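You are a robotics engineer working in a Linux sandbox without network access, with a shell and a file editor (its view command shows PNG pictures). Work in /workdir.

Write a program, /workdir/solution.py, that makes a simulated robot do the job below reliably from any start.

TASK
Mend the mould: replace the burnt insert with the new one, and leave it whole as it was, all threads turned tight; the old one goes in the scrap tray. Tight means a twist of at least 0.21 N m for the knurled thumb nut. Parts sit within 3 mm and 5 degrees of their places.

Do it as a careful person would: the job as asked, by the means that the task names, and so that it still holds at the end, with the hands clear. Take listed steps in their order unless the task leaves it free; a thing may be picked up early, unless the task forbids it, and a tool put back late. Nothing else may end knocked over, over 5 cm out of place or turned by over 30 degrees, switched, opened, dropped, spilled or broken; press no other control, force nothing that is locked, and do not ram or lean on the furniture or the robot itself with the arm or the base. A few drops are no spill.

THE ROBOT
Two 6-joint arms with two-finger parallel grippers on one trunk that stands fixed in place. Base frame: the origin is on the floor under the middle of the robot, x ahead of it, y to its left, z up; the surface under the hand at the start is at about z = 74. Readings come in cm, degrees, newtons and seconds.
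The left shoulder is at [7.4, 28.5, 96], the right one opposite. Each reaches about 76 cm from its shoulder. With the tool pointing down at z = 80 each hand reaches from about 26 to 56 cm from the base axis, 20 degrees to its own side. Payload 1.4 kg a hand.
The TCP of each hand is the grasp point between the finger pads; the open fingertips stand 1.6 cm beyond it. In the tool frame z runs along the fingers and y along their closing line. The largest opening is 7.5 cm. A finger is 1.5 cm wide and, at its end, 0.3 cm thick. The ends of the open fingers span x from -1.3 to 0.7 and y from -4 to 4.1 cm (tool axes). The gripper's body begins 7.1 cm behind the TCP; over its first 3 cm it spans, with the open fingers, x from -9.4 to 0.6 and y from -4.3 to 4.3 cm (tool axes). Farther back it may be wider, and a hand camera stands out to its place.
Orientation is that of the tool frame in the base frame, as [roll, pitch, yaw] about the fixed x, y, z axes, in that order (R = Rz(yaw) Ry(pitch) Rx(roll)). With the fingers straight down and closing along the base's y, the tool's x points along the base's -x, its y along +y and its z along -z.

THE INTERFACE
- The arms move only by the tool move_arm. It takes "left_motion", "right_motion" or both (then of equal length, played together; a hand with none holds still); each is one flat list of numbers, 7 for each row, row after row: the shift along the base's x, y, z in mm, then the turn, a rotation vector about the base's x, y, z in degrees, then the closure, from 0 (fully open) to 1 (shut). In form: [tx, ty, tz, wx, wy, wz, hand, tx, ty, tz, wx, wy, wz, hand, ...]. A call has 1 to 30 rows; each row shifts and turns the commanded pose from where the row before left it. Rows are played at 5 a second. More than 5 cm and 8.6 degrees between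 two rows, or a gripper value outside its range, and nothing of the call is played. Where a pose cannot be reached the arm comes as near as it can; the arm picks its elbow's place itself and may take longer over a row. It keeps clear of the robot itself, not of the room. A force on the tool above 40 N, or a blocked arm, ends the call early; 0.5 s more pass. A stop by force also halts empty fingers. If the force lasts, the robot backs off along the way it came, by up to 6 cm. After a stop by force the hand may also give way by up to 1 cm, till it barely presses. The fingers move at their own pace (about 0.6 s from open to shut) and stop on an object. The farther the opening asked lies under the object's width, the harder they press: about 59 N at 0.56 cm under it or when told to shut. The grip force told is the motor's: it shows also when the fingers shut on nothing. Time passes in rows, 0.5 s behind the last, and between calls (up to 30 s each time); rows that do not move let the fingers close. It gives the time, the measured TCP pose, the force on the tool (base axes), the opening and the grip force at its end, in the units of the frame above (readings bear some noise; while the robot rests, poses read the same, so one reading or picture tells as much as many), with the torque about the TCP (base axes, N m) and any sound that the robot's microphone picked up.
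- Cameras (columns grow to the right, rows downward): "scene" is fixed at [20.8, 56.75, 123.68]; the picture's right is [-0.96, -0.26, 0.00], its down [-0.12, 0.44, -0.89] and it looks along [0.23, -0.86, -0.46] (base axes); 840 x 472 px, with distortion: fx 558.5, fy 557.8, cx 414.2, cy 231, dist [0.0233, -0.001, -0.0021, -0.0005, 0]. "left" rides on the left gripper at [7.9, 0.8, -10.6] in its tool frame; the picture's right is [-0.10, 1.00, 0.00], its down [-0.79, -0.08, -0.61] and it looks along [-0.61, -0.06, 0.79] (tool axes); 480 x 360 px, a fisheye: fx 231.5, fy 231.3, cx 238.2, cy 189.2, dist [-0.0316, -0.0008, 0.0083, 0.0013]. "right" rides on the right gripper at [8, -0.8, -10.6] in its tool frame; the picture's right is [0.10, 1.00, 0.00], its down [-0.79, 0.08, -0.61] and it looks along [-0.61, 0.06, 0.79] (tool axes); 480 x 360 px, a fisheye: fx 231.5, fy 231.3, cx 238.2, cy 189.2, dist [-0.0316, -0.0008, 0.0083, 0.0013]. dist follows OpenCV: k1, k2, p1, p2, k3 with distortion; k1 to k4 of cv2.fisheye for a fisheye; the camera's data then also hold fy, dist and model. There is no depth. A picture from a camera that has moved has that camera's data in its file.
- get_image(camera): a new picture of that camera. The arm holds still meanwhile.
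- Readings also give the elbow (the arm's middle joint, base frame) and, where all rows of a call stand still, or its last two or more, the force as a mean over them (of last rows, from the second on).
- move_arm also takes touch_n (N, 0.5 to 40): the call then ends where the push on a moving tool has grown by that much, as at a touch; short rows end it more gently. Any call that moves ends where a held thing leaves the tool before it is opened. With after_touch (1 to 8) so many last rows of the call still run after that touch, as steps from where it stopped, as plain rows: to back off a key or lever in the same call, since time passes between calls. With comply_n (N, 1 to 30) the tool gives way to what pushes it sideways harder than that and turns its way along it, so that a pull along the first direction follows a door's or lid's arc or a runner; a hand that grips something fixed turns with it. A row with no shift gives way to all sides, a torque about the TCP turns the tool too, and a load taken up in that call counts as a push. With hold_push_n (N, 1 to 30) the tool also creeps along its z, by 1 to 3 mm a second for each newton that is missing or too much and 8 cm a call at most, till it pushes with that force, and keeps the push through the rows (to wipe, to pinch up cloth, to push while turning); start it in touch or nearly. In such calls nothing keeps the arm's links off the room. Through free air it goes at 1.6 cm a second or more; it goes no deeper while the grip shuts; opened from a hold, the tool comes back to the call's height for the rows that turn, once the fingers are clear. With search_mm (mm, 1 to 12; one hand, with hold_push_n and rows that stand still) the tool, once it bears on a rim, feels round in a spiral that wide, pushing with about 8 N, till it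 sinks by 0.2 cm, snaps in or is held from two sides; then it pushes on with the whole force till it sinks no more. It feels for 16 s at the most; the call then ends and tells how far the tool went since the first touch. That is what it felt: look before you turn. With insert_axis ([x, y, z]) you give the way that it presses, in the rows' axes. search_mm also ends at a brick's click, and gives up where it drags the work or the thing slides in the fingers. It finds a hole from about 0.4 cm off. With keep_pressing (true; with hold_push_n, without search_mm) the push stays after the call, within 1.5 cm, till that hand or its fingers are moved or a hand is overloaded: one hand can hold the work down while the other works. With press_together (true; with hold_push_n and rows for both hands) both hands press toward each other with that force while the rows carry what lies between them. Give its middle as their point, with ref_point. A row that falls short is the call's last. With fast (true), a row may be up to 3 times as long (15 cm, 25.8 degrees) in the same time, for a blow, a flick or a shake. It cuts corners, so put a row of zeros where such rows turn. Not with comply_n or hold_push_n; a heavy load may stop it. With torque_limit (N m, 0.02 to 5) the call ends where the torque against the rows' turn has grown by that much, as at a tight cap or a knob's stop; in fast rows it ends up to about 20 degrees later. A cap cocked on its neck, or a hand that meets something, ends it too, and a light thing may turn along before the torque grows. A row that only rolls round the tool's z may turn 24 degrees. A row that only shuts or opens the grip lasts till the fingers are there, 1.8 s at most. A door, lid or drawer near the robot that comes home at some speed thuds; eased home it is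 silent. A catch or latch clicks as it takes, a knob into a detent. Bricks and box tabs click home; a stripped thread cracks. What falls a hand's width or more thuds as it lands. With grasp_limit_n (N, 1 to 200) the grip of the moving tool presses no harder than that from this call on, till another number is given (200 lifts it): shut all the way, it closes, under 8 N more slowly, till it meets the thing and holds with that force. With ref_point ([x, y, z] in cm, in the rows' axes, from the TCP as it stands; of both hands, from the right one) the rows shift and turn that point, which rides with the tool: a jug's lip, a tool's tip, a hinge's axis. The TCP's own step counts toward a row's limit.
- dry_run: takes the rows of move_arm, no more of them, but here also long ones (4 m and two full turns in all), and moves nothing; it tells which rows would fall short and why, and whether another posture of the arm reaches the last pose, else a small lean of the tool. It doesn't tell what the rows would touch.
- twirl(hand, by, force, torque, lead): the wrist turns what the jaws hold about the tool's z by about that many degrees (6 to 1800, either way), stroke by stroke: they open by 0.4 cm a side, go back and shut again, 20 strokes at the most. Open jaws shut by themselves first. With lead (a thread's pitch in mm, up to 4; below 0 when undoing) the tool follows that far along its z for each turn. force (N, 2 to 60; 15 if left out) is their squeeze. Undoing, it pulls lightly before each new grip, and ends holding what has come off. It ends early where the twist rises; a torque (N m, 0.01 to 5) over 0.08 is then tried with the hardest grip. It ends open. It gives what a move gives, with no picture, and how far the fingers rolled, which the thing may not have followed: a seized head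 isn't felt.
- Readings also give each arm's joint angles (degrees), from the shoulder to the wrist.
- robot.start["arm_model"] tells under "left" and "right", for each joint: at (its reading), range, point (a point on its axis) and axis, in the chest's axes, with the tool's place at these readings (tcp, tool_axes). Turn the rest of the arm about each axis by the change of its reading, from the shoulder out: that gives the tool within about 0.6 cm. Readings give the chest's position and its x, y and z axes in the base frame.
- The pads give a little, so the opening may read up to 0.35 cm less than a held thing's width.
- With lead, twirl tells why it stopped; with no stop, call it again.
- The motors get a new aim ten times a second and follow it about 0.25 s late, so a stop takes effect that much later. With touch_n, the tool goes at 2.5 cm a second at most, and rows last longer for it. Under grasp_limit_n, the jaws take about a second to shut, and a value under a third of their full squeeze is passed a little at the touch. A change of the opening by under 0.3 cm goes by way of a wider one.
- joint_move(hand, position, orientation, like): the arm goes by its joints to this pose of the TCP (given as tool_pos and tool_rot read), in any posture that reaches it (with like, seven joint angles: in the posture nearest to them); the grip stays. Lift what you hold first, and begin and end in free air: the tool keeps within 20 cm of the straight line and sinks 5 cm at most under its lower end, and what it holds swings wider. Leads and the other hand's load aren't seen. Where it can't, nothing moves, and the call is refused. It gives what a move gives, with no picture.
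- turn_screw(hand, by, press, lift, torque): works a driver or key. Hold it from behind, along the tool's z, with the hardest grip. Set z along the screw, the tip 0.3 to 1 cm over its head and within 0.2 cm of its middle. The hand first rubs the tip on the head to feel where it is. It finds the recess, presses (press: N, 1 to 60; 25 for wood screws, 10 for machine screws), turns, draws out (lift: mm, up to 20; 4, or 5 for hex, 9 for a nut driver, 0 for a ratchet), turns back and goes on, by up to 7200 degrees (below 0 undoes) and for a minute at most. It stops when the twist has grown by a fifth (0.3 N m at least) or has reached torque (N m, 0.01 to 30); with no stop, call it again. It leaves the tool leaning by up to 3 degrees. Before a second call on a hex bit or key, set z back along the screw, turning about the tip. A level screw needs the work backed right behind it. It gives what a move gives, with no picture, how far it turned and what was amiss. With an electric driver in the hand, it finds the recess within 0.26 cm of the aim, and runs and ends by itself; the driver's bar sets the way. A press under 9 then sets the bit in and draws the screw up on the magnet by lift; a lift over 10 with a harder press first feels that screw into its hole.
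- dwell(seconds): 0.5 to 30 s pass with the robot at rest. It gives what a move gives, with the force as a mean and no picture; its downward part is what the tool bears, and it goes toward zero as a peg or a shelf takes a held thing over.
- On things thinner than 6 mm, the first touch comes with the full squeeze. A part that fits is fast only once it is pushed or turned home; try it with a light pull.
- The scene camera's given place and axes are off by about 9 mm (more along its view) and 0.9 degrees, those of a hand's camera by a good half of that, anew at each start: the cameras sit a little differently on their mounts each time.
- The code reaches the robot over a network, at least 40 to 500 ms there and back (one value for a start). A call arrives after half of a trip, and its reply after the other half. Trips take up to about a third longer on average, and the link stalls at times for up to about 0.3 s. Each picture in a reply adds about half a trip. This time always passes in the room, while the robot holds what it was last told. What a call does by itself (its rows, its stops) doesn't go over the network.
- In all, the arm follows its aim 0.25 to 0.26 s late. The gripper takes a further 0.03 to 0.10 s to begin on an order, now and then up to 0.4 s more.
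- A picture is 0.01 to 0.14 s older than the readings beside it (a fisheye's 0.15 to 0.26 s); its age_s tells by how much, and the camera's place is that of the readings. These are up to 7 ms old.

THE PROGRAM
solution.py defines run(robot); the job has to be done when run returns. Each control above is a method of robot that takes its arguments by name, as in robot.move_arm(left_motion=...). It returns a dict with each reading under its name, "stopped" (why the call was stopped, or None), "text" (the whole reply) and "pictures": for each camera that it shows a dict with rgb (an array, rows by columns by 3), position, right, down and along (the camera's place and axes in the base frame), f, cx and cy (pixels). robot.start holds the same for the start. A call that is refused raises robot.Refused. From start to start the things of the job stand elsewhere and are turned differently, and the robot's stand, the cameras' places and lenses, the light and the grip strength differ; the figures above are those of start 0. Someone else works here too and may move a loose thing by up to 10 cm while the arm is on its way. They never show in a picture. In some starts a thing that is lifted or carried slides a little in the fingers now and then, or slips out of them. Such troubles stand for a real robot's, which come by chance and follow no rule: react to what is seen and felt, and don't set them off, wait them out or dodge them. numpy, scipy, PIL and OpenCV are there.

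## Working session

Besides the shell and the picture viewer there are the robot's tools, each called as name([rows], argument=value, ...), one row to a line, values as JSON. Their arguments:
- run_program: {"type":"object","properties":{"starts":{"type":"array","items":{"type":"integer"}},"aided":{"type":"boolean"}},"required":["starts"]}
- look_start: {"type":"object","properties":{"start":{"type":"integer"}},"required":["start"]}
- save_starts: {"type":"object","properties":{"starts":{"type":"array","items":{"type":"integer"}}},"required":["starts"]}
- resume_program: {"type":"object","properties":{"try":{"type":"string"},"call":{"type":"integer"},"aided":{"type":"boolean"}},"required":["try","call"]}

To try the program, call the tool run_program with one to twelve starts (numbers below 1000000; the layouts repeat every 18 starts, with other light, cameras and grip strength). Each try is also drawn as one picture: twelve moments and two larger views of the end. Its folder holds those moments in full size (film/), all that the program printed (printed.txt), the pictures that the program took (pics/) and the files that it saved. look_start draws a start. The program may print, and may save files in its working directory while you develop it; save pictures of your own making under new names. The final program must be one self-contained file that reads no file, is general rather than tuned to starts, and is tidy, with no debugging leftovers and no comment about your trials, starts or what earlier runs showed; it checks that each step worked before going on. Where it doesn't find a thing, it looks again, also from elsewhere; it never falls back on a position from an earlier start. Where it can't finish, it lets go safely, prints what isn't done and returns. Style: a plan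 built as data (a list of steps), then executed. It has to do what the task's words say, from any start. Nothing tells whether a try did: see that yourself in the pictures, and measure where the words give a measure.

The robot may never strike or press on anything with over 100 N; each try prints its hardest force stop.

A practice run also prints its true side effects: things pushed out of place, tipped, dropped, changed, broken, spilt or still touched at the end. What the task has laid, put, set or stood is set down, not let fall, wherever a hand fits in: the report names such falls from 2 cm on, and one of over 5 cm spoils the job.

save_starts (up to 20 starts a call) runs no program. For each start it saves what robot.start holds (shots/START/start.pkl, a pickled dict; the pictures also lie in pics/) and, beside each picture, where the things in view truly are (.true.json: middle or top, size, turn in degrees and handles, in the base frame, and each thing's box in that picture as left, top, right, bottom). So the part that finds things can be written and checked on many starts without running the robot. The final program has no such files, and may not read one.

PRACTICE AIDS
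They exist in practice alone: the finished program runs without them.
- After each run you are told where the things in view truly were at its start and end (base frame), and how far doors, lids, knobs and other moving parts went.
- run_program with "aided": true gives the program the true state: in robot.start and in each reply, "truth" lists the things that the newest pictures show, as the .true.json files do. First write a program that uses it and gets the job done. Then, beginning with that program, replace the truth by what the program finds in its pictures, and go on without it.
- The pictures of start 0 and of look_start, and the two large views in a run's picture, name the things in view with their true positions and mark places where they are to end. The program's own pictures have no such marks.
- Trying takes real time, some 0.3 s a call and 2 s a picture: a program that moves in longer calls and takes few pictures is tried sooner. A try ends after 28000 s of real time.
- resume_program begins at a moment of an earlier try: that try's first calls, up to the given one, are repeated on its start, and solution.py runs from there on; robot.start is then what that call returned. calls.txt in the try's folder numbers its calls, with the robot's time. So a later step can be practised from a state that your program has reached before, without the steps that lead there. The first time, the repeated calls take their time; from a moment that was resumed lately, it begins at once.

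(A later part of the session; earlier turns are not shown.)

```bash
cd /workdir/dev; ls; wc -l src/*; cat src/00* 2>/dev/null; cat src/10_geometry.py src/20_vision.py
```

```text
__pycache__
build.py
cfg.json
ed.py
f1.py
f2.py
f3.py
fing.pkl
g1.py
h1.py
h2.py
h3.py
h4.py
j1.py
k1.pkl
k1.py
k2.py
kin.py
lib0.py
m1.py
m2.py
mock.py
ov.py
sag.py
sh.py
sheet.py
slips.py
sol.py
src
src_old
st.py
t1.py
t2.py
t3.py
truthpath.py
tv.sh
vis0.py
x1.py
x2.py
x3.py
x4.py
x5.py
x9.py
x_common.py
x_dev.py
x_drop.py
  107 src/10_geometry.py
  235 src/20_vision.py
  164 src/30_shapes.py
  269 src/40_arm.py
  267 src/50_scene.py
  326 src/60_moves.py
  271 src/70_job.py
 1639 total
"""Mend the strap mould: change its burnt insert for the spare and close it up again.

The cameras on the hands find the parts by their colours and outlines. The mould, which is fixed,
serves as the reference that corrects the arms' readings. Units are cm, degrees and N m.
"""
import itertools
from collections import namedtuple

import cv2
import numpy as np
from scipy.spatial.transform import Rotation

# ---------------------------------------------------------------- geometry
# A pose is a 4 x 4 matrix, a step is a shift and a rotation vector. Most helpers take stacks.

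RAD = np.pi / 180


def rot(vector):
    vector = np.asarray(vector, float)
    return Rotation.from_rotvec(vector.reshape(-1, 3), degrees=True).as_matrix().reshape(vector.shape + (3,))


def rotvec(matrix):
    return Rotation.from_matrix(matrix.reshape(-1, 3, 3)).as_rotvec(degrees=True).reshape(matrix.shape[:-1])


def flipped(matrix):
    return np.swapaxes(matrix, -1, -2)


def pose(place=(0, 0, 0), axes=np.eye(3)):
    place = np.asarray(place, float)
    result = np.zeros(np.broadcast_shapes(place.shape[:-1], axes.shape[:-2]) + (4, 4))
    result[..., :3, :3], result[..., :3, 3], result[..., 3, 3] = axes, place, 1
    return result


def shift(x=0.0, y=0.0, z=0.0):
    return pose(np.stack(np.broadcast_arrays(x, y, z), -1))


def turn(axis, degrees):
    return pose(axes=rot(np.multiply.outer(degrees, np.eye(3)[axis])))


def spin(degrees):
    return turn(2, degrees)


def inverse(frame):
    axes = flipped(frame[..., :3, :3])
    return pose(-(axes @ frame[..., :3, 3:])[..., 0], axes)


def apply(frame, points):
    moved_points = np.atleast_2d(points) @ flipped(frame[..., :3, :3]) + frame[..., None, :3, 3]
    return moved_points if np.ndim(points) > 1 else moved_points[..., 0, :]


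def nudged(frame, step):
    """The frame shifted by step[:3] and turned about its own origin by step[3:], in outer axes."""
    step = np.asarray(step, float)
    return pose(frame[..., :3, 3] + step[..., :3], rot(step[..., 3:]) @ frame[..., :3, :3])


def gap(frame, goal):
    """The step that takes frame to goal."""
    return np.concatenate([goal[..., :3, 3] - frame[..., :3, 3],
                           rotvec(goal[..., :3, :3] @ flipped(frame[..., :3, :3]))], -1)


def heading(frame):
    """The direction of a frame, by its y axis."""
    return np.degrees(np.arctan2(-frame[..., 0, 1], frame[..., 1, 1]))


def lean(frame):
    return np.degrees(np.arccos(np.clip(frame[..., 2, 2], -1, 1)))


def wrap(degrees):
    return (degrees + 180) % 360 - 180


def norm(vector):
    return np.linalg.norm(vector, axis=-1)


def grid(*axes):
    return np.array(list(itertools.product(*axes)), float)


def span(half, step):
    count = int(round(half / step))
    return np.arange(-count, count + 1) * step


def combined(first, second):
    """Every pose of the first stack times every pose of the second."""
    return (np.reshape(first, (-1, 1, 4, 4)) @ np.reshape(second, (1, -1, 4, 4))).reshape(-1, 4, 4)


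def hand_down(yaw=0.0, tilt=0.0):
    """Tool pose with the fingers down, the camera behind them as seen along yaw, and the
    wrist leaning towards the camera by tilt."""
    return spin(yaw) @ turn(1, -np.asarray(tilt, float)) @ np.diag([-1.0, 1.0, -1.0, 1.0])
# ---------------------------------------------------------------- pictures and edge fitting


def line(start, end, count, margin=0.1):
    """Edge samples, one row each: a point and the edge's direction."""
    start, end = np.array(start, float), np.array(end, float)
    share = np.linspace(margin, 1 - margin, count)[:, None] if count > 1 else 0.5
    points = np.atleast_2d(start + (end - start) * share)
    return np.c_[points, np.tile((end - start) / norm(end - start), (count, 1))]


def circle(centre, radius, count):
    angle = np.arange(count) * 2 * np.pi / count
    cos, sin, zero = np.cos(angle), np.sin(angle), np.zeros(count)
    return np.c_[np.c_[cos, sin, zero] * radius + centre, -sin, cos, zero]


def rectangle(x0, x1, y0, y1, z, along_x, along_y):
    corners = [(x0, y0, z), (x1, y0, z), (x1, y1, z), (x0, y1, z)]
    counts = (along_x, along_y) * 2
    return np.vstack([line(corners[i], corners[(i + 1) % 4], counts[i]) for i in range(4)])


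def moved(frame, edges):
    return np.concatenate([apply(frame, edges[:, :3]), edges[:, 3:6] @ flipped(frame[..., :3, :3])], -1)


def behind(points, eye, boxes):
    """Which points are hidden from the eye by boxes (x0, x1, y0, y1, z0, z1)."""
    boxes = np.array(boxes, float)
    way = eye - points
    way = np.where(np.abs(way) < 1e-9, 1e-9, way)[:, None]
    low = (boxes[None, :, 0::2] + 0.03 - points[:, None]) / way
    high = (boxes[None, :, 1::2] - 0.03 - points[:, None]) / way
    enter, leave = np.minimum(low, high).max(2), np.maximum(low, high).min(2)
    return ((enter < leave) & (leave > 0) & (enter < 1)).any(1)


def widened(mask, margin):
    """A mask grown by margin pixels, or shrunk if that is below 0."""
    disc = cv2.getStructuringElement(cv2.MORPH_ELLIPSE, (2 * abs(margin) + 1,) * 2)
    return (cv2.dilate if margin > 0 else cv2.erode)(mask.astype(np.uint8), disc) > 0


def colour_masks(rgb):
    """Which pixels show which material, judged against the colour of the table top."""
    red, green, blue = np.moveaxis(np.log(cv2.GaussianBlur(rgb, (0, 0), 0.8) + 4), -1, 0)
    tones = np.array([red - green, blue - green, green])
    tan = (tones[0] > 0.05) & (tones[0] < 0.45) & (tones[1] < -0.1) & (tones[1] > -0.5) & (green > 4.2)
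    usual = np.median(tones[:, tan], 1) if tan.sum() > 2000 else np.array([0.17, -0.23, 5.0])
    warm, cold, light = tones - usual[:, None, None]
    masks = {"table": (np.abs(warm) < 0.07) & (np.abs(cold) < 0.08) & (light > -0.8),
             "red": warm > 0.55, "blue": (cold > 0.45) & (warm < -0.25), "brass": (cold < -0.12) & (warm < 0.3)}
    plain = ~np.any(list(masks.values()), 0)
    return {**masks, "steel": plain & (light > -1.0) & (cold > 0.05), "soot": plain & (light < -0.45)}


class View:
    """One picture with its lens, its place in the world and the pixels that show the room."""

    def __init__(self, picture):
        self.rgb = np.asarray(picture["rgb"]).astype(np.float32)
        u, _, vt = np.linalg.svd(np.c_[picture["right"], picture["down"], picture["along"]])
        self.eye = pose(picture["position"], u @ vt)
        self.focal = np.array([picture["f"], picture.get("fy", picture["f"])], float)
        self.centre = np.array([picture["cx"], picture["cy"]], float)
        self.lens = np.r_[picture.get("dist", []), np.zeros(5)][:5]
        self.fisheye = picture.get("model") == "fisheye"
        height, width = self.rgb.shape[:2]
        self.free = np.zeros((height, width), bool)
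        self.free[3:-3, 3:-3] = True
        if self.fisheye:
            rows, columns = np.mgrid[:height, :width]
            radius = np.hypot(columns - self.centre[0], rows - self.centre[1])
            black = (self.rgb.max(2) < 6) & (radius > 0.85 * self.focal[0])
            rim = np.percentile(radius[black], 2) if black.sum() > 2000 else radius.max()
            self.free &= radius < rim - 6
        self.slopes, self.colours = {}, colour_masks(self.rgb)
        self.sure = self.hold_seen = False

    def project(self, points):
        """Pixels of points given in the camera's axes."""
        x, y, z = np.moveaxis(points, -1, 0)
        k = self.lens
        if self.fisheye:
            radius = np.hypot(x, y) + 1e-9
            angle = np.arctan2(radius, z)
            a2 = np.minimum(angle * angle, 2.0)
            scale = angle * (1 + a2 * (k[0] + a2 * (k[1] + a2 * (k[2] + a2 * k[3])))) / radius
            flat = x * scale, y * scale
        else:
            x, y = x / np.maximum(z, 1e-3), y / np.maximum(z, 1e-3)
            r2 = np.minimum(x * x + y * y, 2.0)
            scale = 1 + r2 * (k[0] + r2 * (k[1] + r2 * k[4]))
            flat = (x * scale + 2 * k[2] * x * y + k[3] * (r2 + 2 * x * x),
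                    y * scale + k[2] * (r2 + 2 * y * y) + 2 * k[3] * x * y)
        return np.stack(flat, -1) * self.focal + self.centre

    def pixels(self, points):
        return self.project(apply(inverse(self.eye), points))

    def on_level(self, at, z):
        """The points at height z that pixels show."""
        rays = np.c_[(at - self.centre) / self.focal, np.ones(len(at))]
        if self.fisheye:
            angle = norm(rays[:, :2]) + 1e-9
            angle_seen = angle.copy()
            for _ in range(5):
                angle = angle_seen / np.polyval([*self.lens[3::-1], 1], np.minimum(angle ** 2, 2.0))
            rays = np.c_[rays[:, :2] * (np.sin(angle) / angle_seen)[:, None], np.cos(angle)]
        rays = rays @ self.eye[:3, :3].T
        return self.eye[:3, 3] + rays * ((z - self.eye[2, 3]) / np.minimum(rays[:, 2], -0.05))[:, None]

    def trace(self, edges):
        """Pixels and unit normals of edge samples given in the world."""
        at = self.pixels(edges[..., :3])
        along = self.pixels(edges[..., :3] + 0.01 * edges[..., 3:6]) - at
        along /= np.linalg.norm(along, axis=-1, keepdims=True) + 1e-12
        return at, np.stack([along[..., 1], -along[..., 0]], -1)

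    def lookup(self, image, at):
        limit = np.array(image.shape[1::-1]) - 1
        whole = np.clip(np.round(at), 0, limit).astype(int)
        return image[whole[..., 1], whole[..., 0]]

    def shows(self, at):
        return self.lookup(self.free, at)

    def cover(self, pieces, margin=0):
        """The pixels of convex pieces, each given by world points."""
        mask = np.zeros(self.free.shape, np.uint8)
        for piece in pieces:
            cv2.fillConvexPoly(mask, cv2.convexHull(np.round(self.pixels(piece)).clip(-2000, 2000).astype(np.int32)), 1)
        return widened(mask, margin)

    def slope(self, blur):
        if blur not in self.slopes:
            soft = cv2.GaussianBlur(np.sqrt(self.rgb + 16) * 20, (0, 0), blur)
            self.slopes[blur] = [cv2.Sobel(soft, -1, *order) * blur / 8 for order in ((1, 0), (0, 1))]
        return self.slopes[blur]

    def support(self, edges, blur, signed=False):
        """How well whole sets of edge samples (sets x samples x 6) lie on edges of the picture."""
        scores = []
        for part in np.array_split(edges, 1 + edges[..., 0].size // 200000):
            at, normal = self.trace(part)
            dx, dy = (self.lookup(image, at) for image in self.slope(blur))
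            across = dx * normal[..., :1] + dy * normal[..., 1:]
            if signed:
                value = np.tanh(across.mean(-1) / 25)
            else:
                along = dx * normal[..., 1:] - dy * normal[..., :1]
                excess = np.linalg.norm(across, axis=-1) - np.linalg.norm(along, axis=-1)
                value = np.tanh(np.maximum(excess, 0) / 20)
            seen = self.shows(at)
            scores.append((value * seen).sum(-1) / (seen.sum(-1) + 0.15 * seen.shape[-1]))
        return np.concatenate(scores)

    def nearest_edges(self, at, normal, reach, signed=False):
        """Distance along each normal to the picture's edge there, and that edge's strength."""
        steps = np.arange(-reach - 1, reach + 1.01, 0.5)
        along = np.c_[-normal[:, 1], normal[:, 0]]
        profile = 0
        for side in (-1, 0, 1):
            spots = (at[:, None] + steps[None, :, None] * normal[:, None] + side * along[:, None])
            profile = profile + cv2.remap(self.rgb, spots.astype(np.float32), None, cv2.INTER_CUBIC) / 3
        change = profile[:, 2:] - profile[:, :-2]
        change = change.mean(2) * 1.7 if signed else np.linalg.norm(change, axis=2)
        inner = change[:, 1:-1]
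        peaks = (inner >= change[:, 2:]) & (inner > change[:, :-2]) & (inner > 0)
        merit = np.sqrt(np.abs(inner)) * peaks * np.exp(-(steps[2:-2] / reach) ** 2)
        best, rows = merit.argmax(1) + 1, np.arange(len(at))
        before, peak, after = (change[rows, best + k] for k in (-1, 0, 1))
        offset = steps[1:-1][best] + 0.25 * (before - after) / np.minimum(before - 2 * peak + after, -1e-6)
        return offset, peak * (merit.max(1) > 0)


class Fit:
    """A pose found in pictures: share is the part of the visible edge samples that agree with it."""

    def __init__(self, frame, share=0.0, count=0, spread=None):
        self.pose, self.share, self.count = frame, share, count
        self.spread = np.eye(6) * 1e4 if spread is None else spread
        self.merit = count * (2 - 1 / share) if share else -np.inf


def fit_edges(sights, start, prior, sigma, reaches=(4, 3, 2, 1.5), signed=False):
    """Pose of a body that lays its edges on those of the pictures.

    sights lists (view, function of the body's pose that gives the visible edge samples in
    body axes); prior and sigma say where the pose is expected and how surely.
    """
    frame, stiff = start, np.diag(1 / np.array(sigma, float) ** 2)
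    for reach in reaches:
        matches, visible = [], 0
        for view, edges_of in sights:
            edges = edges_of(frame)
            at, normal = view.trace(moved(frame, edges))
            seen = view.shows(at)
            if seen.any():
                offset, strength = view.nearest_edges(at[seen], normal[seen], reach, signed)
                found = strength > 6
                goal = at[seen] + offset[:, None] * normal[seen]
                matches.append((view, edges[seen][found, :3], goal[found], normal[seen][found]))
                visible += seen.sum()
        if sum(len(match[1]) for match in matches) < 8:
            return Fit(start)

        def misses(trial):
            return np.concatenate([((view.pixels(apply(trial, points)) - goal) * normal).sum(1)
                                   for view, points, goal, normal in matches])

        for _ in range(3):
            miss = misses(frame)
            slopes = np.array([(misses(trial) - miss) / 1e-3 for trial in nudged(frame, np.eye(6) * 1e-3)]).T
            weight = 1 / (1 + (miss / (0.3 * reach)) ** 2) / 0.6 ** 2
            information = slopes.T @ (slopes * weight[:, None]) + stiff
            pull = stiff @ gap(frame, prior) - slopes.T @ (miss * weight)
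            frame = nudged(frame, np.linalg.solve(information, pull))
    count = int((np.abs(misses(frame)) < 0.8).sum())
    return Fit(frame, count / visible, count, np.linalg.inv(information))


def best_poses(view, edges, poses, blur, keep, signed=False):
    """The few poses under which the edge samples get most support, unlike one another,
    each with that support."""
    placed = moved(poses, edges)
    support, chosen = view.support(placed, blur, signed), []
    for index in np.argsort(-support)[:60 * keep]:
        at = view.pixels(placed[index, :, :3])
        if all(norm(at - other).mean() > 2.5 * blur for other, _ in chosen):
            chosen.append((at, index))
        if len(chosen) == keep:
            break
    return [(support[index], poses[index]) for _, index in chosen]
```

```bash
cd /workdir/dev; cat src/30_shapes.py src/40_arm.py
```

```text
# ---------------------------------------------------------------- shapes of the parts and the hand
# Each part's origin lies in the middle of its underside, z up. The mould's y runs along its
# bar; an insert's x points from its body to its heel. Heights count from the table.

TABLE_Z, FULL_OPENING = 74.0, 7.5
SEAT_Z, BLOCK_Z, BAR_Z, NUT_Z, STUD_TIP_Z = 2.0, 4.0, 4.27, 5.07, 6.12
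STUD_Y, POCKET_X, POCKET_Y = 12.8, 3.1, 7.5
NUT_RADIUS, NUT_HEIGHT, NUT_COLLAR = 1.42, 2.11, 0.76
PITCH, THREAD_LENGTH = 0.125, 0.76
PINCH = shift(0.15, 0, -0.85)


class Shape:
    """Edges that show in pictures and boxes that fill the body. A part that is handled also has
    its width between the jaws, its weight in N, the tool poses that grip it, and the turns that
    leave it alike."""

    def __init__(self, edges, boxes, width=None, weight=None, grips=None, alike=(0,)):
        self.edges, self.boxes = np.vstack(edges), np.array(boxes, float)
        self.width, self.weight, self.grips, self.alike = width, weight, grips, spin(np.array(alike, float))
        self.pieces = np.array([grid(x, y, box[4:]) for box in self.boxes
                                for x in self.cuts(*box[:2]) for y in self.cuts(*box[2:4])])
        self.points = np.unique(self.pieces.reshape(-1, 3), axis=0)
        self.middle = (self.points.min(0) + self.points.max(0)) / 2
        self.size = np.ptp(self.points, axis=0).max()
        inside = grid(*[(0.15, 0.5, 0.85)] * 3)
        self.filling = np.vstack([piece[0] + inside * (piece[-1] - piece[0]) for piece in self.pieces])

    @staticmethod
    def cuts(low, high):
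        marks = np.linspace(low, high, int(np.ceil((high - low) / 4)) + 1)
        return list(zip(marks, marks[1:]))

    def visible(self, frame, eye, others=()):
        """Edge samples that neither the body nor the other things hide from the eye."""
        edges = self.edges[~behind(self.edges[:, :3], apply(inverse(frame), eye), self.boxes)]
        return edges[~hidden(apply(frame, edges[:, :3]), eye, others)]


def hidden(points, eye, things):
    """Which points of the world the things hide from the eye."""
    result = np.zeros(len(points), bool)
    for thing in things:
        back = inverse(thing.pose)
        result |= behind(apply(back, points), apply(back, eye), thing.shape.boxes)
    return result


def grips_round(centre, yaws, tilts, distance=0.0):
    """Tool poses that pinch a part at some distance from a centre, coming from many directions."""
    return shift(*centre) @ hand_down(*grid(yaws, tilts).T) @ shift(z=-distance) @ PINCH


def insert_shape(marks):
    edges = [rectangle(-2.3, 1.3, -1.61, 1.61, 4.0, 6, 6), line((2.3, -1.6, 2.27), (2.3, 1.6, 2.27), 5),
             rectangle(-2.3, 2.3, -1.6, 1.6, 0.0, 4, 3)]
    for y in (-1.6, 1.6):
        edges += [line((1.3, y, 2.27), (2.3, y, 2.27), 2, 0.3), line((-2.3, y, 0), (-2.3, y, 4), 4, 0.15),
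                  line((1.3, y, 2.27), (1.3, y, 4), 2, 0.3), line((2.3, y, 0), (2.3, y, 2.27), 2, 0.3)]
    if marks:
        edges += [circle((-1.19, 0, 4.0), 0.57, 10), rectangle(-0.21, 0.9, -1.19, 1.19, 4.0, 1, 4)]
    return Shape(edges, [(-2.3, 1.3, -1.6, 1.6, 0, 4.0), (1.2, 2.3, -1.6, 1.6, 0, 2.27)],
                 3.2, 3.9, grips_round((-0.45, 0, 2.0), (0, 180), np.arange(-16, 45, 6), 1.2))


def mould_shape():
    edges = [rectangle(-7.4, 7.4, -15.18, 15.18, 1.95, 14, 28), rectangle(-5.89, 5.89, -11.2, 11.2, BLOCK_Z, 14, 22)]
    boxes = [(-7.4, 7.4, -15.18, 15.18, 0, 1.95), (-5.89, 5.89, -11.2, 11.2, 0, BLOCK_Z), (7.4, 9.6, -9, 9, 0, 1.7)]
    for end in (-1, 1):
        edges.append(line((-2, end * 14.77, BAR_Z), (2, end * 14.77, BAR_Z), 4))
        boxes += [(-2, 2, *sorted((end * 11.2, end * 14.77)), 0, BAR_Z),
                  (-0.4, 0.4, end * STUD_Y - 0.4, end * STUD_Y + 0.4, 0, STUD_TIP_Z)]
        for side in (-1, 1):
            edges += [circle((side * 5.8, end * 13.5, 2.56), 0.22, 6),
                      line((side * 2, end * 11.2, BAR_Z), (side * 2, end * 14.77, BAR_Z), 4)]
    return Shape(edges, boxes)


def nut_shape():
    edges = [circle((0, 0, NUT_HEIGHT), NUT_RADIUS, 32), circle((0, 0, NUT_HEIGHT), 0.43, 12),
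             circle((0, 0, NUT_COLLAR), NUT_RADIUS, 32)]
    head = [(-x, x, -y, y, NUT_COLLAR, NUT_HEIGHT) for x, y in ((1.36, 0.5), (1.03, 1.03), (0.5, 1.36))]
    return Shape(edges, head + [(-0.7, 0.7, -0.7, 0.7, 0, NUT_COLLAR)], 2.8, 0.7,
                 grips_round((0, 0, NUT_HEIGHT - 0.65), [0], (10, 15, 20, 25, 30)), wrap(np.arange(0, 360, 15)))


def tray_shape():
    sides = [moved(spin(angle), line((-6, 6, z), (6, 6, z), 12, 0.14)) for angle in (0, 90, 180, 270) for z in (0.2, 3)]
    return Shape(sides, [(-6, 6, -6, 6, 0, 0.4), (-6, -5.7, -6, 6, 0, 3), (5.7, 6, -6, 6, 0, 3),
                         (-6, 6, -6, -5.7, 0, 3), (-6, 6, 5.7, 6, 0, 3)])


MOULD, NUT, TRAY = mould_shape(), nut_shape(), tray_shape()
INSERT, BURNT = insert_shape(True), insert_shape(False)
BAR = Shape([rectangle(-1.65, 1.65, -14.6, 14.6, 0.8, 5, 30), rectangle(-0.58, 0.58, -8.44, 8.44, 4.0, 4, 16),
             line((-0.58, -8.44, 0.8), (0.58, -8.44, 0.8), 3), line((-0.58, 8.44, 0.8), (0.58, 8.44, 0.8), 3)],
            [(-1.65, 1.65, -14.6, 14.6, 0, 0.8), (-0.58, 0.58, -8.44, 8.44, 0, 4.0)],
            1.16, 3.9, grips_round((0, 0, 2.95), (90, -90), (-4, 2, 8, 14, 20)), (0, 180))
POCKETS = [shift(side * POCKET_X, row * POCKET_Y, SEAT_Z) @ spin(0 if side < 0 else 180)
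           for side in (-1, 1) for row in (-1, 0, 1)]
STAND = Shape([np.zeros((0, 6))], [(-10, 16, -46, 46, 0, 13)])

# Outlines of the right hand's shut fingers in tool axes: the side that the finger opens to,
# the corners, and the samples between them. The left hand is the mirror image.
FINGER_OUTLINES = [
    (-1, [(0.34, -2.52, -6.43), (0.61, -2.36, -5.01), (0.67, -0.72, -1.23), (0.60, -0.26, 1.53),
          (0.58, -0.02, 1.71), (-0.71, 0.06, 1.38), (-4.35, -0.15, -2.93)], [6, 10, 8, 1, 3, 14]),
    (1, [(-4.40, 0.17, -3.11), (-0.68, 0.01, 1.46), (0.59, 0.06, 1.60), (0.63, 0.30, 1.55),
         (0.65, 0.78, -1.17), (0.66, 2.53, -5.39), (0.62, 2.55, -5.90)], [14, 3, 1, 8, 10, 3]),
    (-1, [(0.66, 1.0, -6.36), (0.68, 3.2, -6.37)], [8]),
]
FINGER_PIECES = [
    [(0.65, 0, 1.6), (0.65, 0.3, 1.6), (-0.7, 0, 1.5), (-0.7, 0.3, 1.5),
     (0.65, 0, -1.2), (0.65, 0.78, -1.2), (-2.9, 0, -1.2), (-2.9, 0.4, -1.2)],
    [(0.65, 0, -1.2), (0.65, 0.78, -1.2), (-2.9, 0, -1.2), (0.65, 2.55, -5.2),
     (-7.0, 0, -5.4), (0.65, 0, -7.2), (0.65, 2.55, -7.2), (-7.0, 2.55, -7.2)],
]


def finger_edges(side, width):
    edges = []
    for way, corners, counts in FINGER_OUTLINES:
        corners = np.array(corners) + (0, way * width / 2, 0)
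        for start, end, count in zip(corners, corners[1:], counts):
            edges.append(line(start, end, count, 0.15 if count > 3 else 0.3))
    edges = np.vstack(edges if width > 7 else edges[:-1])
    return edges * (1, -1, 1, -1, 1, -1) if side == "left" else edges


def gripper_pieces(side, width):
    """Convex pieces, as points in tool axes, that cover what the hand's camera sees of the hand."""
    mirror = (1, -1 if side == "left" else 1, 1)
    pieces = [(np.array(piece) + (0, width / 2, 0)) * (1, way, 1) for piece in FINGER_PIECES for way in (-1, 1)]
    pieces.append(grid((0.7, -1), np.linspace(-2.5, 3.7, 5) - width / 2, (-6.35, -8)))
    pieces += [grid((0.7, -4), (y, y + 2.2), (-7.5, -12)) for y in (-4.4, -2.2, 0, 2.2)]
    return [piece * mirror for piece in pieces]


def hand_points(width):
    """Points in tool axes that cover the fingers, the gripper's body and the camera."""
    near = [(0.65, 0.3, 1.6), (0.65, 0.8, -1.2), (0.65, 2.5, -5.3)]
    far = [(0.65, 0.3, 1.6), (-0.7, 0.3, 1.5), (-4.4, 0.5, -3.0), (-9.4, 0.5, -5.6)]
    finger = np.vstack([np.linspace(a, b, 6) for edge in (near, far) for a, b in zip(edge, edge[1:])])
    finger = np.vstack([finger + (0, width / 2, 0), finger[-18:-6] * (1, 0, 1) + (0, width / 2, 0)])
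    body = grid(np.linspace(-9.4, 0.7, 5), np.linspace(-4.4, 4.4, 5), [-7.0])
    wrist = grid((-11, 0), (-4.5, 4.5), (-14, -21, -28))
    camera = grid((7.2, 9, 10.7), (-2.2, 0, 2.2), [-9.8])
    return np.vstack([finger, finger * (1, -1, 1), body, wrist, camera])


def find_camera_mount(side, shots):
    """The camera's pose in tool axes, from pictures (view, jaw opening) of the fingers.
    Each view comes with its eye at the nominal mount."""
    nominal = shots[0][0].eye
    for view, _ in shots:
        view.eye = np.eye(4)
    guess = inverse(nominal)
    steps = grid(*[span(1.2, 0.15)] * 3, [0], [0], [0])
    view, width = shots[0]
    start = best_poses(view, finger_edges(side, width), nudged(guess, steps), 1.5, 1, signed=True)[0][1]
    sights = [(view, lambda _, width=width: finger_edges(side, width)) for view, width in shots]
    fit = fit_edges(sights, start, guess, [0.5] * 3 + [0.35] * 3, signed=True)
    fit.pose = inverse(fit.pose)
    return fit
# ---------------------------------------------------------------- the arms


class Trouble(Exception):
    """A step did not work out."""


class Link:
    """The robot and its latest readings."""

    def __init__(self, robot):
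        self.robot, self.reply = robot, robot.start

    def call(self, control, **arguments):
        try:
            reply = getattr(self.robot, control)(**arguments)
        except self.robot.Refused as refusal:
            raise Trouble(f"{control} was refused: {refusal}") from refusal
        if "left_tool_pos" in reply:
            self.reply = reply
        return reply

    def view(self, camera):
        return View(self.call("get_image", camera=camera)["pictures"][camera])


class Chain:
    """An arm's kinematics as its motors tell them, and the stiffness of its joints in N m a radian."""

    STIFFNESS = np.array([80, 80, 90, 12, 12, 12])

    def __init__(self, start, side):
        model = start["arm_model"][side]
        chest = pose(start["chest position"], np.array(start["chest axes"]).T)
        self.used = [i for i, axis in enumerate(model["axis"]) if norm(axis) > 0.5]
        self.zero = np.array(model["at"])[self.used]
        self.low, self.high = (np.array(model["range"])[self.used] + (2.5, -2.5)).T
        self.low[2] = max(self.low[2], 12)
        self.points = apply(chest, np.array(model["point"])[self.used])
        self.axes = np.array([chest[:3, :3] @ model["axis"][i] / norm(model["axis"][i]) for i in self.used])
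        self.tool = chest @ pose(model["tcp"], Rotation.from_matrix(np.array(model["tool_axes"]).T).as_matrix())

    def forward(self, joints):
        """The tool's pose, and its change per degree of each joint."""
        turns = rot(self.axes * (joints - self.zero)[..., None])
        links = pose(self.points - (turns @ self.points[..., None])[..., 0], turns)
        frames = np.stack(list(itertools.accumulate(np.moveaxis(links, -3, 0), np.matmul)), -3)
        axes = (frames[..., :3, :3] @ self.axes[..., None])[..., 0]
        points = (frames[..., :3, :3] @ self.points[..., None])[..., 0] + frames[..., :3, 3]
        tool = frames[..., -1, :, :] @ self.tool
        return tool, flipped(np.concatenate([np.cross(axes, tool[..., None, :3, 3] - points) * RAD, axes], -1))

    def yielding(self, joints, point):
        """For an upward newton at a point in tool axes: the degrees that each joint gives way,
        and the cm that this point rises."""
        tools, slopes = self.forward(joints)
        lever = np.cross(tools[:, :3, :3] @ point, (0, 0, RAD))
        rise = slopes[:, 2] + (lever[..., None] * slopes[:, 3:]).sum(1)
        give = rise / (100 * RAD ** 2 * self.STIFFNESS)
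        return give, (give * rise).sum(1, keepdims=True)

    def bearing(self, frame):
        """The direction from the shoulder to a frame's origin."""
        return np.degrees(np.arctan2(frame[..., 1, 3] - self.points[0, 1], frame[..., 0, 3] - self.points[0, 0]))

    def roll(self, frame):
        return wrap(heading(frame) - self.bearing(frame))

    def solve(self, goals, seeds=None):
        """Joint angles for a stack of tool poses, and the degrees that each leaves to the nearest
        joint limit or, at half weight, to the stretched elbow (below 0 if out of reach)."""
        if seeds is None:
            seeds = np.tile([0.0, 45, 70, 55, 90, 0], (len(goals), 1))
            seeds[:, [0, 5]] = np.c_[self.bearing(goals), self.roll(goals)] * np.sign(self.axes[[0, 5], 2])
        joints, weight = np.clip(seeds, self.low, self.high), np.array([1, 1, 1, 0.3, 0.3, 0.3])
        open_ones = np.arange(len(goals))
        for _ in range(12):
            tools, slopes = self.forward(joints[open_ones])
            miss = gap(tools, goals[open_ones]) * weight
            off = norm(miss) > 0.01
            open_ones, miss, slopes = open_ones[off], miss[off], slopes[off] * weight[:, None]
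            if not off.any():
                break
            step = np.linalg.solve(flipped(slopes) @ slopes + 1e-4 * np.eye(6), flipped(slopes) @ miss[..., None])
            step = step[..., 0] * np.minimum(1, 25 / np.abs(step).max(1))
            joints[open_ones] = np.clip(joints[open_ones] + step, self.low, self.high)
        slack = np.minimum(np.minimum(joints - self.low, self.high - joints).min(1) + 2.5, (joints[:, 2] - 18) / 2)
        slack[open_ones] = -99
        return joints, slack


class Misreading:
    """How far the tool truly lies from its reading: a Gaussian process over the arm's postures,
    learnt from sightings of the mould."""

    SMOOTH = np.diag([0.15] * 3 + [0.25] * 3) ** 2
    PLAY = np.diag([0.08, 0.14, 0.06, 0.15, 0.15, 0.2]) ** 2

    def __init__(self, chain):
        self.chain, self.seen = chain, []
        self.tilting = np.linalg.inv(chain.forward(np.array([0, 35, 80, 60, 90, 0]))[1])[:, 3:]
        self.postures = self.weights = self.trend = None

    def features(self, joints):
        """The errors that offset joints, a tilted wrist, a bent hand or a misjudged mould would give."""
        tools, slopes = self.chain.forward(joints)
        in_tool = np.zeros_like(slopes)
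        in_tool[:, :3, :3], in_tool[:, 3:, 3:] = 0.1 * tools[:, :3, :3], 0.3 * tools[:, :3, :3]
        fixed = np.broadcast_to(np.diag([0.8] * 3 + [1.5] * 3), slopes.shape)
        swivel = np.c_[np.cross((0, 0, RAD), tools[:, :3, 3] - (45, 0, 0)), np.tile((0, 0, 1), (len(tools), 1))]
        return np.concatenate([slopes * 0.7, slopes @ self.tilting * 2.0, in_tool, fixed, 3 * swivel[..., None]], -1)

    def likeness(self, joints, scale):
        return np.exp(-(norm(joints[:, None] - self.postures) / scale) ** 2)

    def learn(self, joints, error, spread):
        self.seen = [entry for entry in self.seen if norm(entry[0] - joints) > 5][-50:] + [(joints, error, spread)]
        self.postures = np.array([entry[0] for entry in self.seen])
        features = self.features(self.postures).reshape(6 * len(self.seen), -1)
        matrix = features @ features.T + np.kron(self.likeness(self.postures, 40), self.SMOOTH)
        for i, entry in enumerate(self.seen):
            matrix[6 * i:6 * i + 6, 6 * i:6 * i + 6] += entry[2] + self.PLAY
        weights = np.linalg.solve(matrix, np.concatenate([entry[1] for entry in self.seen]))
        self.weights, self.trend = weights.reshape(-1, 6), features.T @ weights

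    def at(self, joints):
        if not self.seen:
            return np.zeros_like(joints)
        play = self.likeness(joints, 25)[:, -1:] * (self.PLAY @ self.weights[-1])
        return self.features(joints) @ self.trend + self.likeness(joints, 40) @ self.weights @ self.SMOOTH + play


class Arm:
    """One arm, moved in true poses. aim is its commanded pose, and lead is how far that must lie
    beyond what the model of its soft joints says. load is the thing in its hand; grasp is that
    thing's pose in tool axes as it was gripped, and hold as it was last seen."""

    def __init__(self, link, side):
        self.link, self.side = link, side
        self.outward = 1 if side == "left" else -1
        self.chain = Chain(link.robot.start, side)
        self.misreading = Misreading(self.chain)
        self.mount = inverse(self.reading) @ View(link.robot.start["pictures"][side]).eye
        self.aim, self.opening = self.reading, min(self.width, FULL_OPENING)
        self.carry(None)

    def carry(self, thing, grip=PINCH):
        """Note what the fingers hold now. They have drawn it to their middle and squared it."""
        if thing:
            miss = gap(np.eye(4), inverse(thing.pose @ grip) @ self.tool)
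            grip = grip @ nudged(np.eye(4), miss * (1, 0, 1, 0, 1, 0))
        self.load, self.lead = thing, np.zeros(6)
        self.hold = self.grasp = inverse(grip)

    def height_over(self, goal):
        return gap(goal, self.tool @ self.hold)[2]

    def read(self, name):
        return np.array(self.link.reply[f"{self.side}_{name}"], float)

    @property
    def reading(self):
        return pose(self.read("tool_pos"), Rotation.from_euler("xyz", self.read("tool_rot"), degrees=True).as_matrix())

    @property
    def joints(self):
        return self.read("joint angles")[self.chain.used]

    @property
    def width(self):
        return float(self.read("width"))

    @property
    def twist(self):
        """The torque that the hand meets as it turns something clockwise, seen from above."""
        return self.read("wrist_torque")[2]

    @property
    def tool(self):
        return nudged(self.reading, self.misreading.at(self.joints[None])[0])

    def slack(self, goals):
        joints = self.chain.solve(goals)[0]
        return self.chain.solve(nudged(goals, -self.misreading.at(joints)), joints)[1]

    def aims(self, goals, press=0.0):
        """The commands that bring the tool with its load to true poses, or as near as the joints
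        allow. With press it also pushes straight down, so that it would sink that far if it could."""
        goals = np.reshape(goals, (-1, 4, 4))
        joints = self.chain.solve(goals)[0]
        for _ in range(2):
            readings = nudged(goals, -self.misreading.at(joints))
            joints = self.chain.solve(readings, joints)[0]
        miss = gap(self.chain.forward(joints)[0], readings)
        if norm(miss[:, :3]).max() > 5 or norm(miss[:, 3:]).max() > 20:
            raise Trouble(f"the way leads out of the {self.side} arm's reach")
        centre, weight = (self.load.shape.middle, self.load.shape.weight) if self.load else (np.zeros(3), 0)
        give, rise = self.chain.yielding(joints, apply(self.hold, centre))
        joints = np.clip(joints + give * (weight - press / rise), self.chain.low - 1, self.chain.high + 1)
        return nudged(self.chain.forward(joints)[0], self.lead)

    def circling(self, aims, radius, rows, per_turn=4):
        """Aims on a rocking spiral that winds in from radius to nothing. It shakes the joints loose
        from their friction, and works a load into its place."""
        angle, size = np.arange(rows + 1) * 2 * np.pi / per_turn, np.linspace(radius, 0, rows + 1)
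        rocking = min(5, 50 / self.load.shape.size) if self.load else 5
        x, y = size * np.cos(angle), size * np.sin(angle)
        return nudged(aims, np.c_[x, y, 0 * x, rocking * y, -rocking * x, rocking * size * np.cos(0.7 * angle)])

    def view(self):
        """A picture from the hand's camera, placed in the world, with the gripper masked out."""
        view, tool = self.link.view(self.side), self.tool
        view.eye = tool @ self.mount
        view.free &= ~view.cover([apply(tool, piece) for piece in gripper_pieces(self.side, self.width)], 1)
        return view

    def calibrate(self):
        """Find the camera's place on the hand from the outline of the fingers."""
        shots = []
        for width in (3.0, FULL_OPENING):
            self.play([width])
            view = self.link.view(self.side)
            view.eye = inverse(self.reading) @ view.eye
            shots.insert(0, (view, self.width))
        fit = find_camera_mount(self.side, shots)
        if fit.share > 0.7:
            self.mount = fit.pose
        return fit.share > 0.7

    def play(self, aims, pace=3.0, twist=8.0, **options):
        """Command the aims one after the other, in rows of at most pace cm and twist degrees.
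        A number among them is a new opening of the jaws. Tells why the arm stopped early, or None."""
        rows, passed = [], [self.aim]
        for aim in aims:
            if np.isscalar(aim):
                self.opening, aim = float(np.clip(aim, 0, FULL_OPENING)), passed[-1]
            way = gap(passed[-1], aim)
            for left in range(int(np.ceil(max(norm(way[:3]) / pace, norm(way[3:]) / twist, 1))), 0, -1):
                step = np.round(gap(passed[-1], aim) / left, 2)  # the robot keeps no more digits
                passed.append(nudged(passed[-1], step))
                rows.append(np.r_[step[:3] * 10, step[3:], 1 - self.opening / FULL_OPENING])
        for first in range(0, len(rows), 30):
            motion = {f"{self.side}_motion": np.concatenate(rows[first:first + 30]).tolist()}
            reply = self.link.call("move_arm", **motion, **options)
            if reply["stopped"] or "out of reach" in reply["text"]:
                self.aim = self.reading
                return reply["stopped"] or "could not reach its goal"
            self.aim = passed[min(first + 30, len(rows))]
        return None

    def move(self, aims, pace=3.0, twist=8.0, **options):
        """Play aims where nothing should stop the arm or take its load."""
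        stopped = self.play(aims, pace, twist, **options)
        if self.load and self.width < self.load.shape.width - 0.5:
            lost = self.load
            lost.pose, lost.fitted = None, False
            self.carry(None)
            raise Trouble(f"the {lost.name} slipped out of the fingers")
        if stopped:
            raise Trouble(f"the {self.side} arm {stopped}")

    def settle(self, goal, within=0.1):
        """Come to a true pose in free air."""
        for _ in range(3):
            self.move(self.circling(self.aims(goal), 0.3, 10), 1.5)
            miss = gap(self.tool, goal)
            self.lead = np.clip(self.lead + 0.5 * miss, -1, 1)
            if norm(miss[:2]) < within and abs(miss[2]) < 2 * within and norm(miss[3:]) < 5 * within:
                break
```

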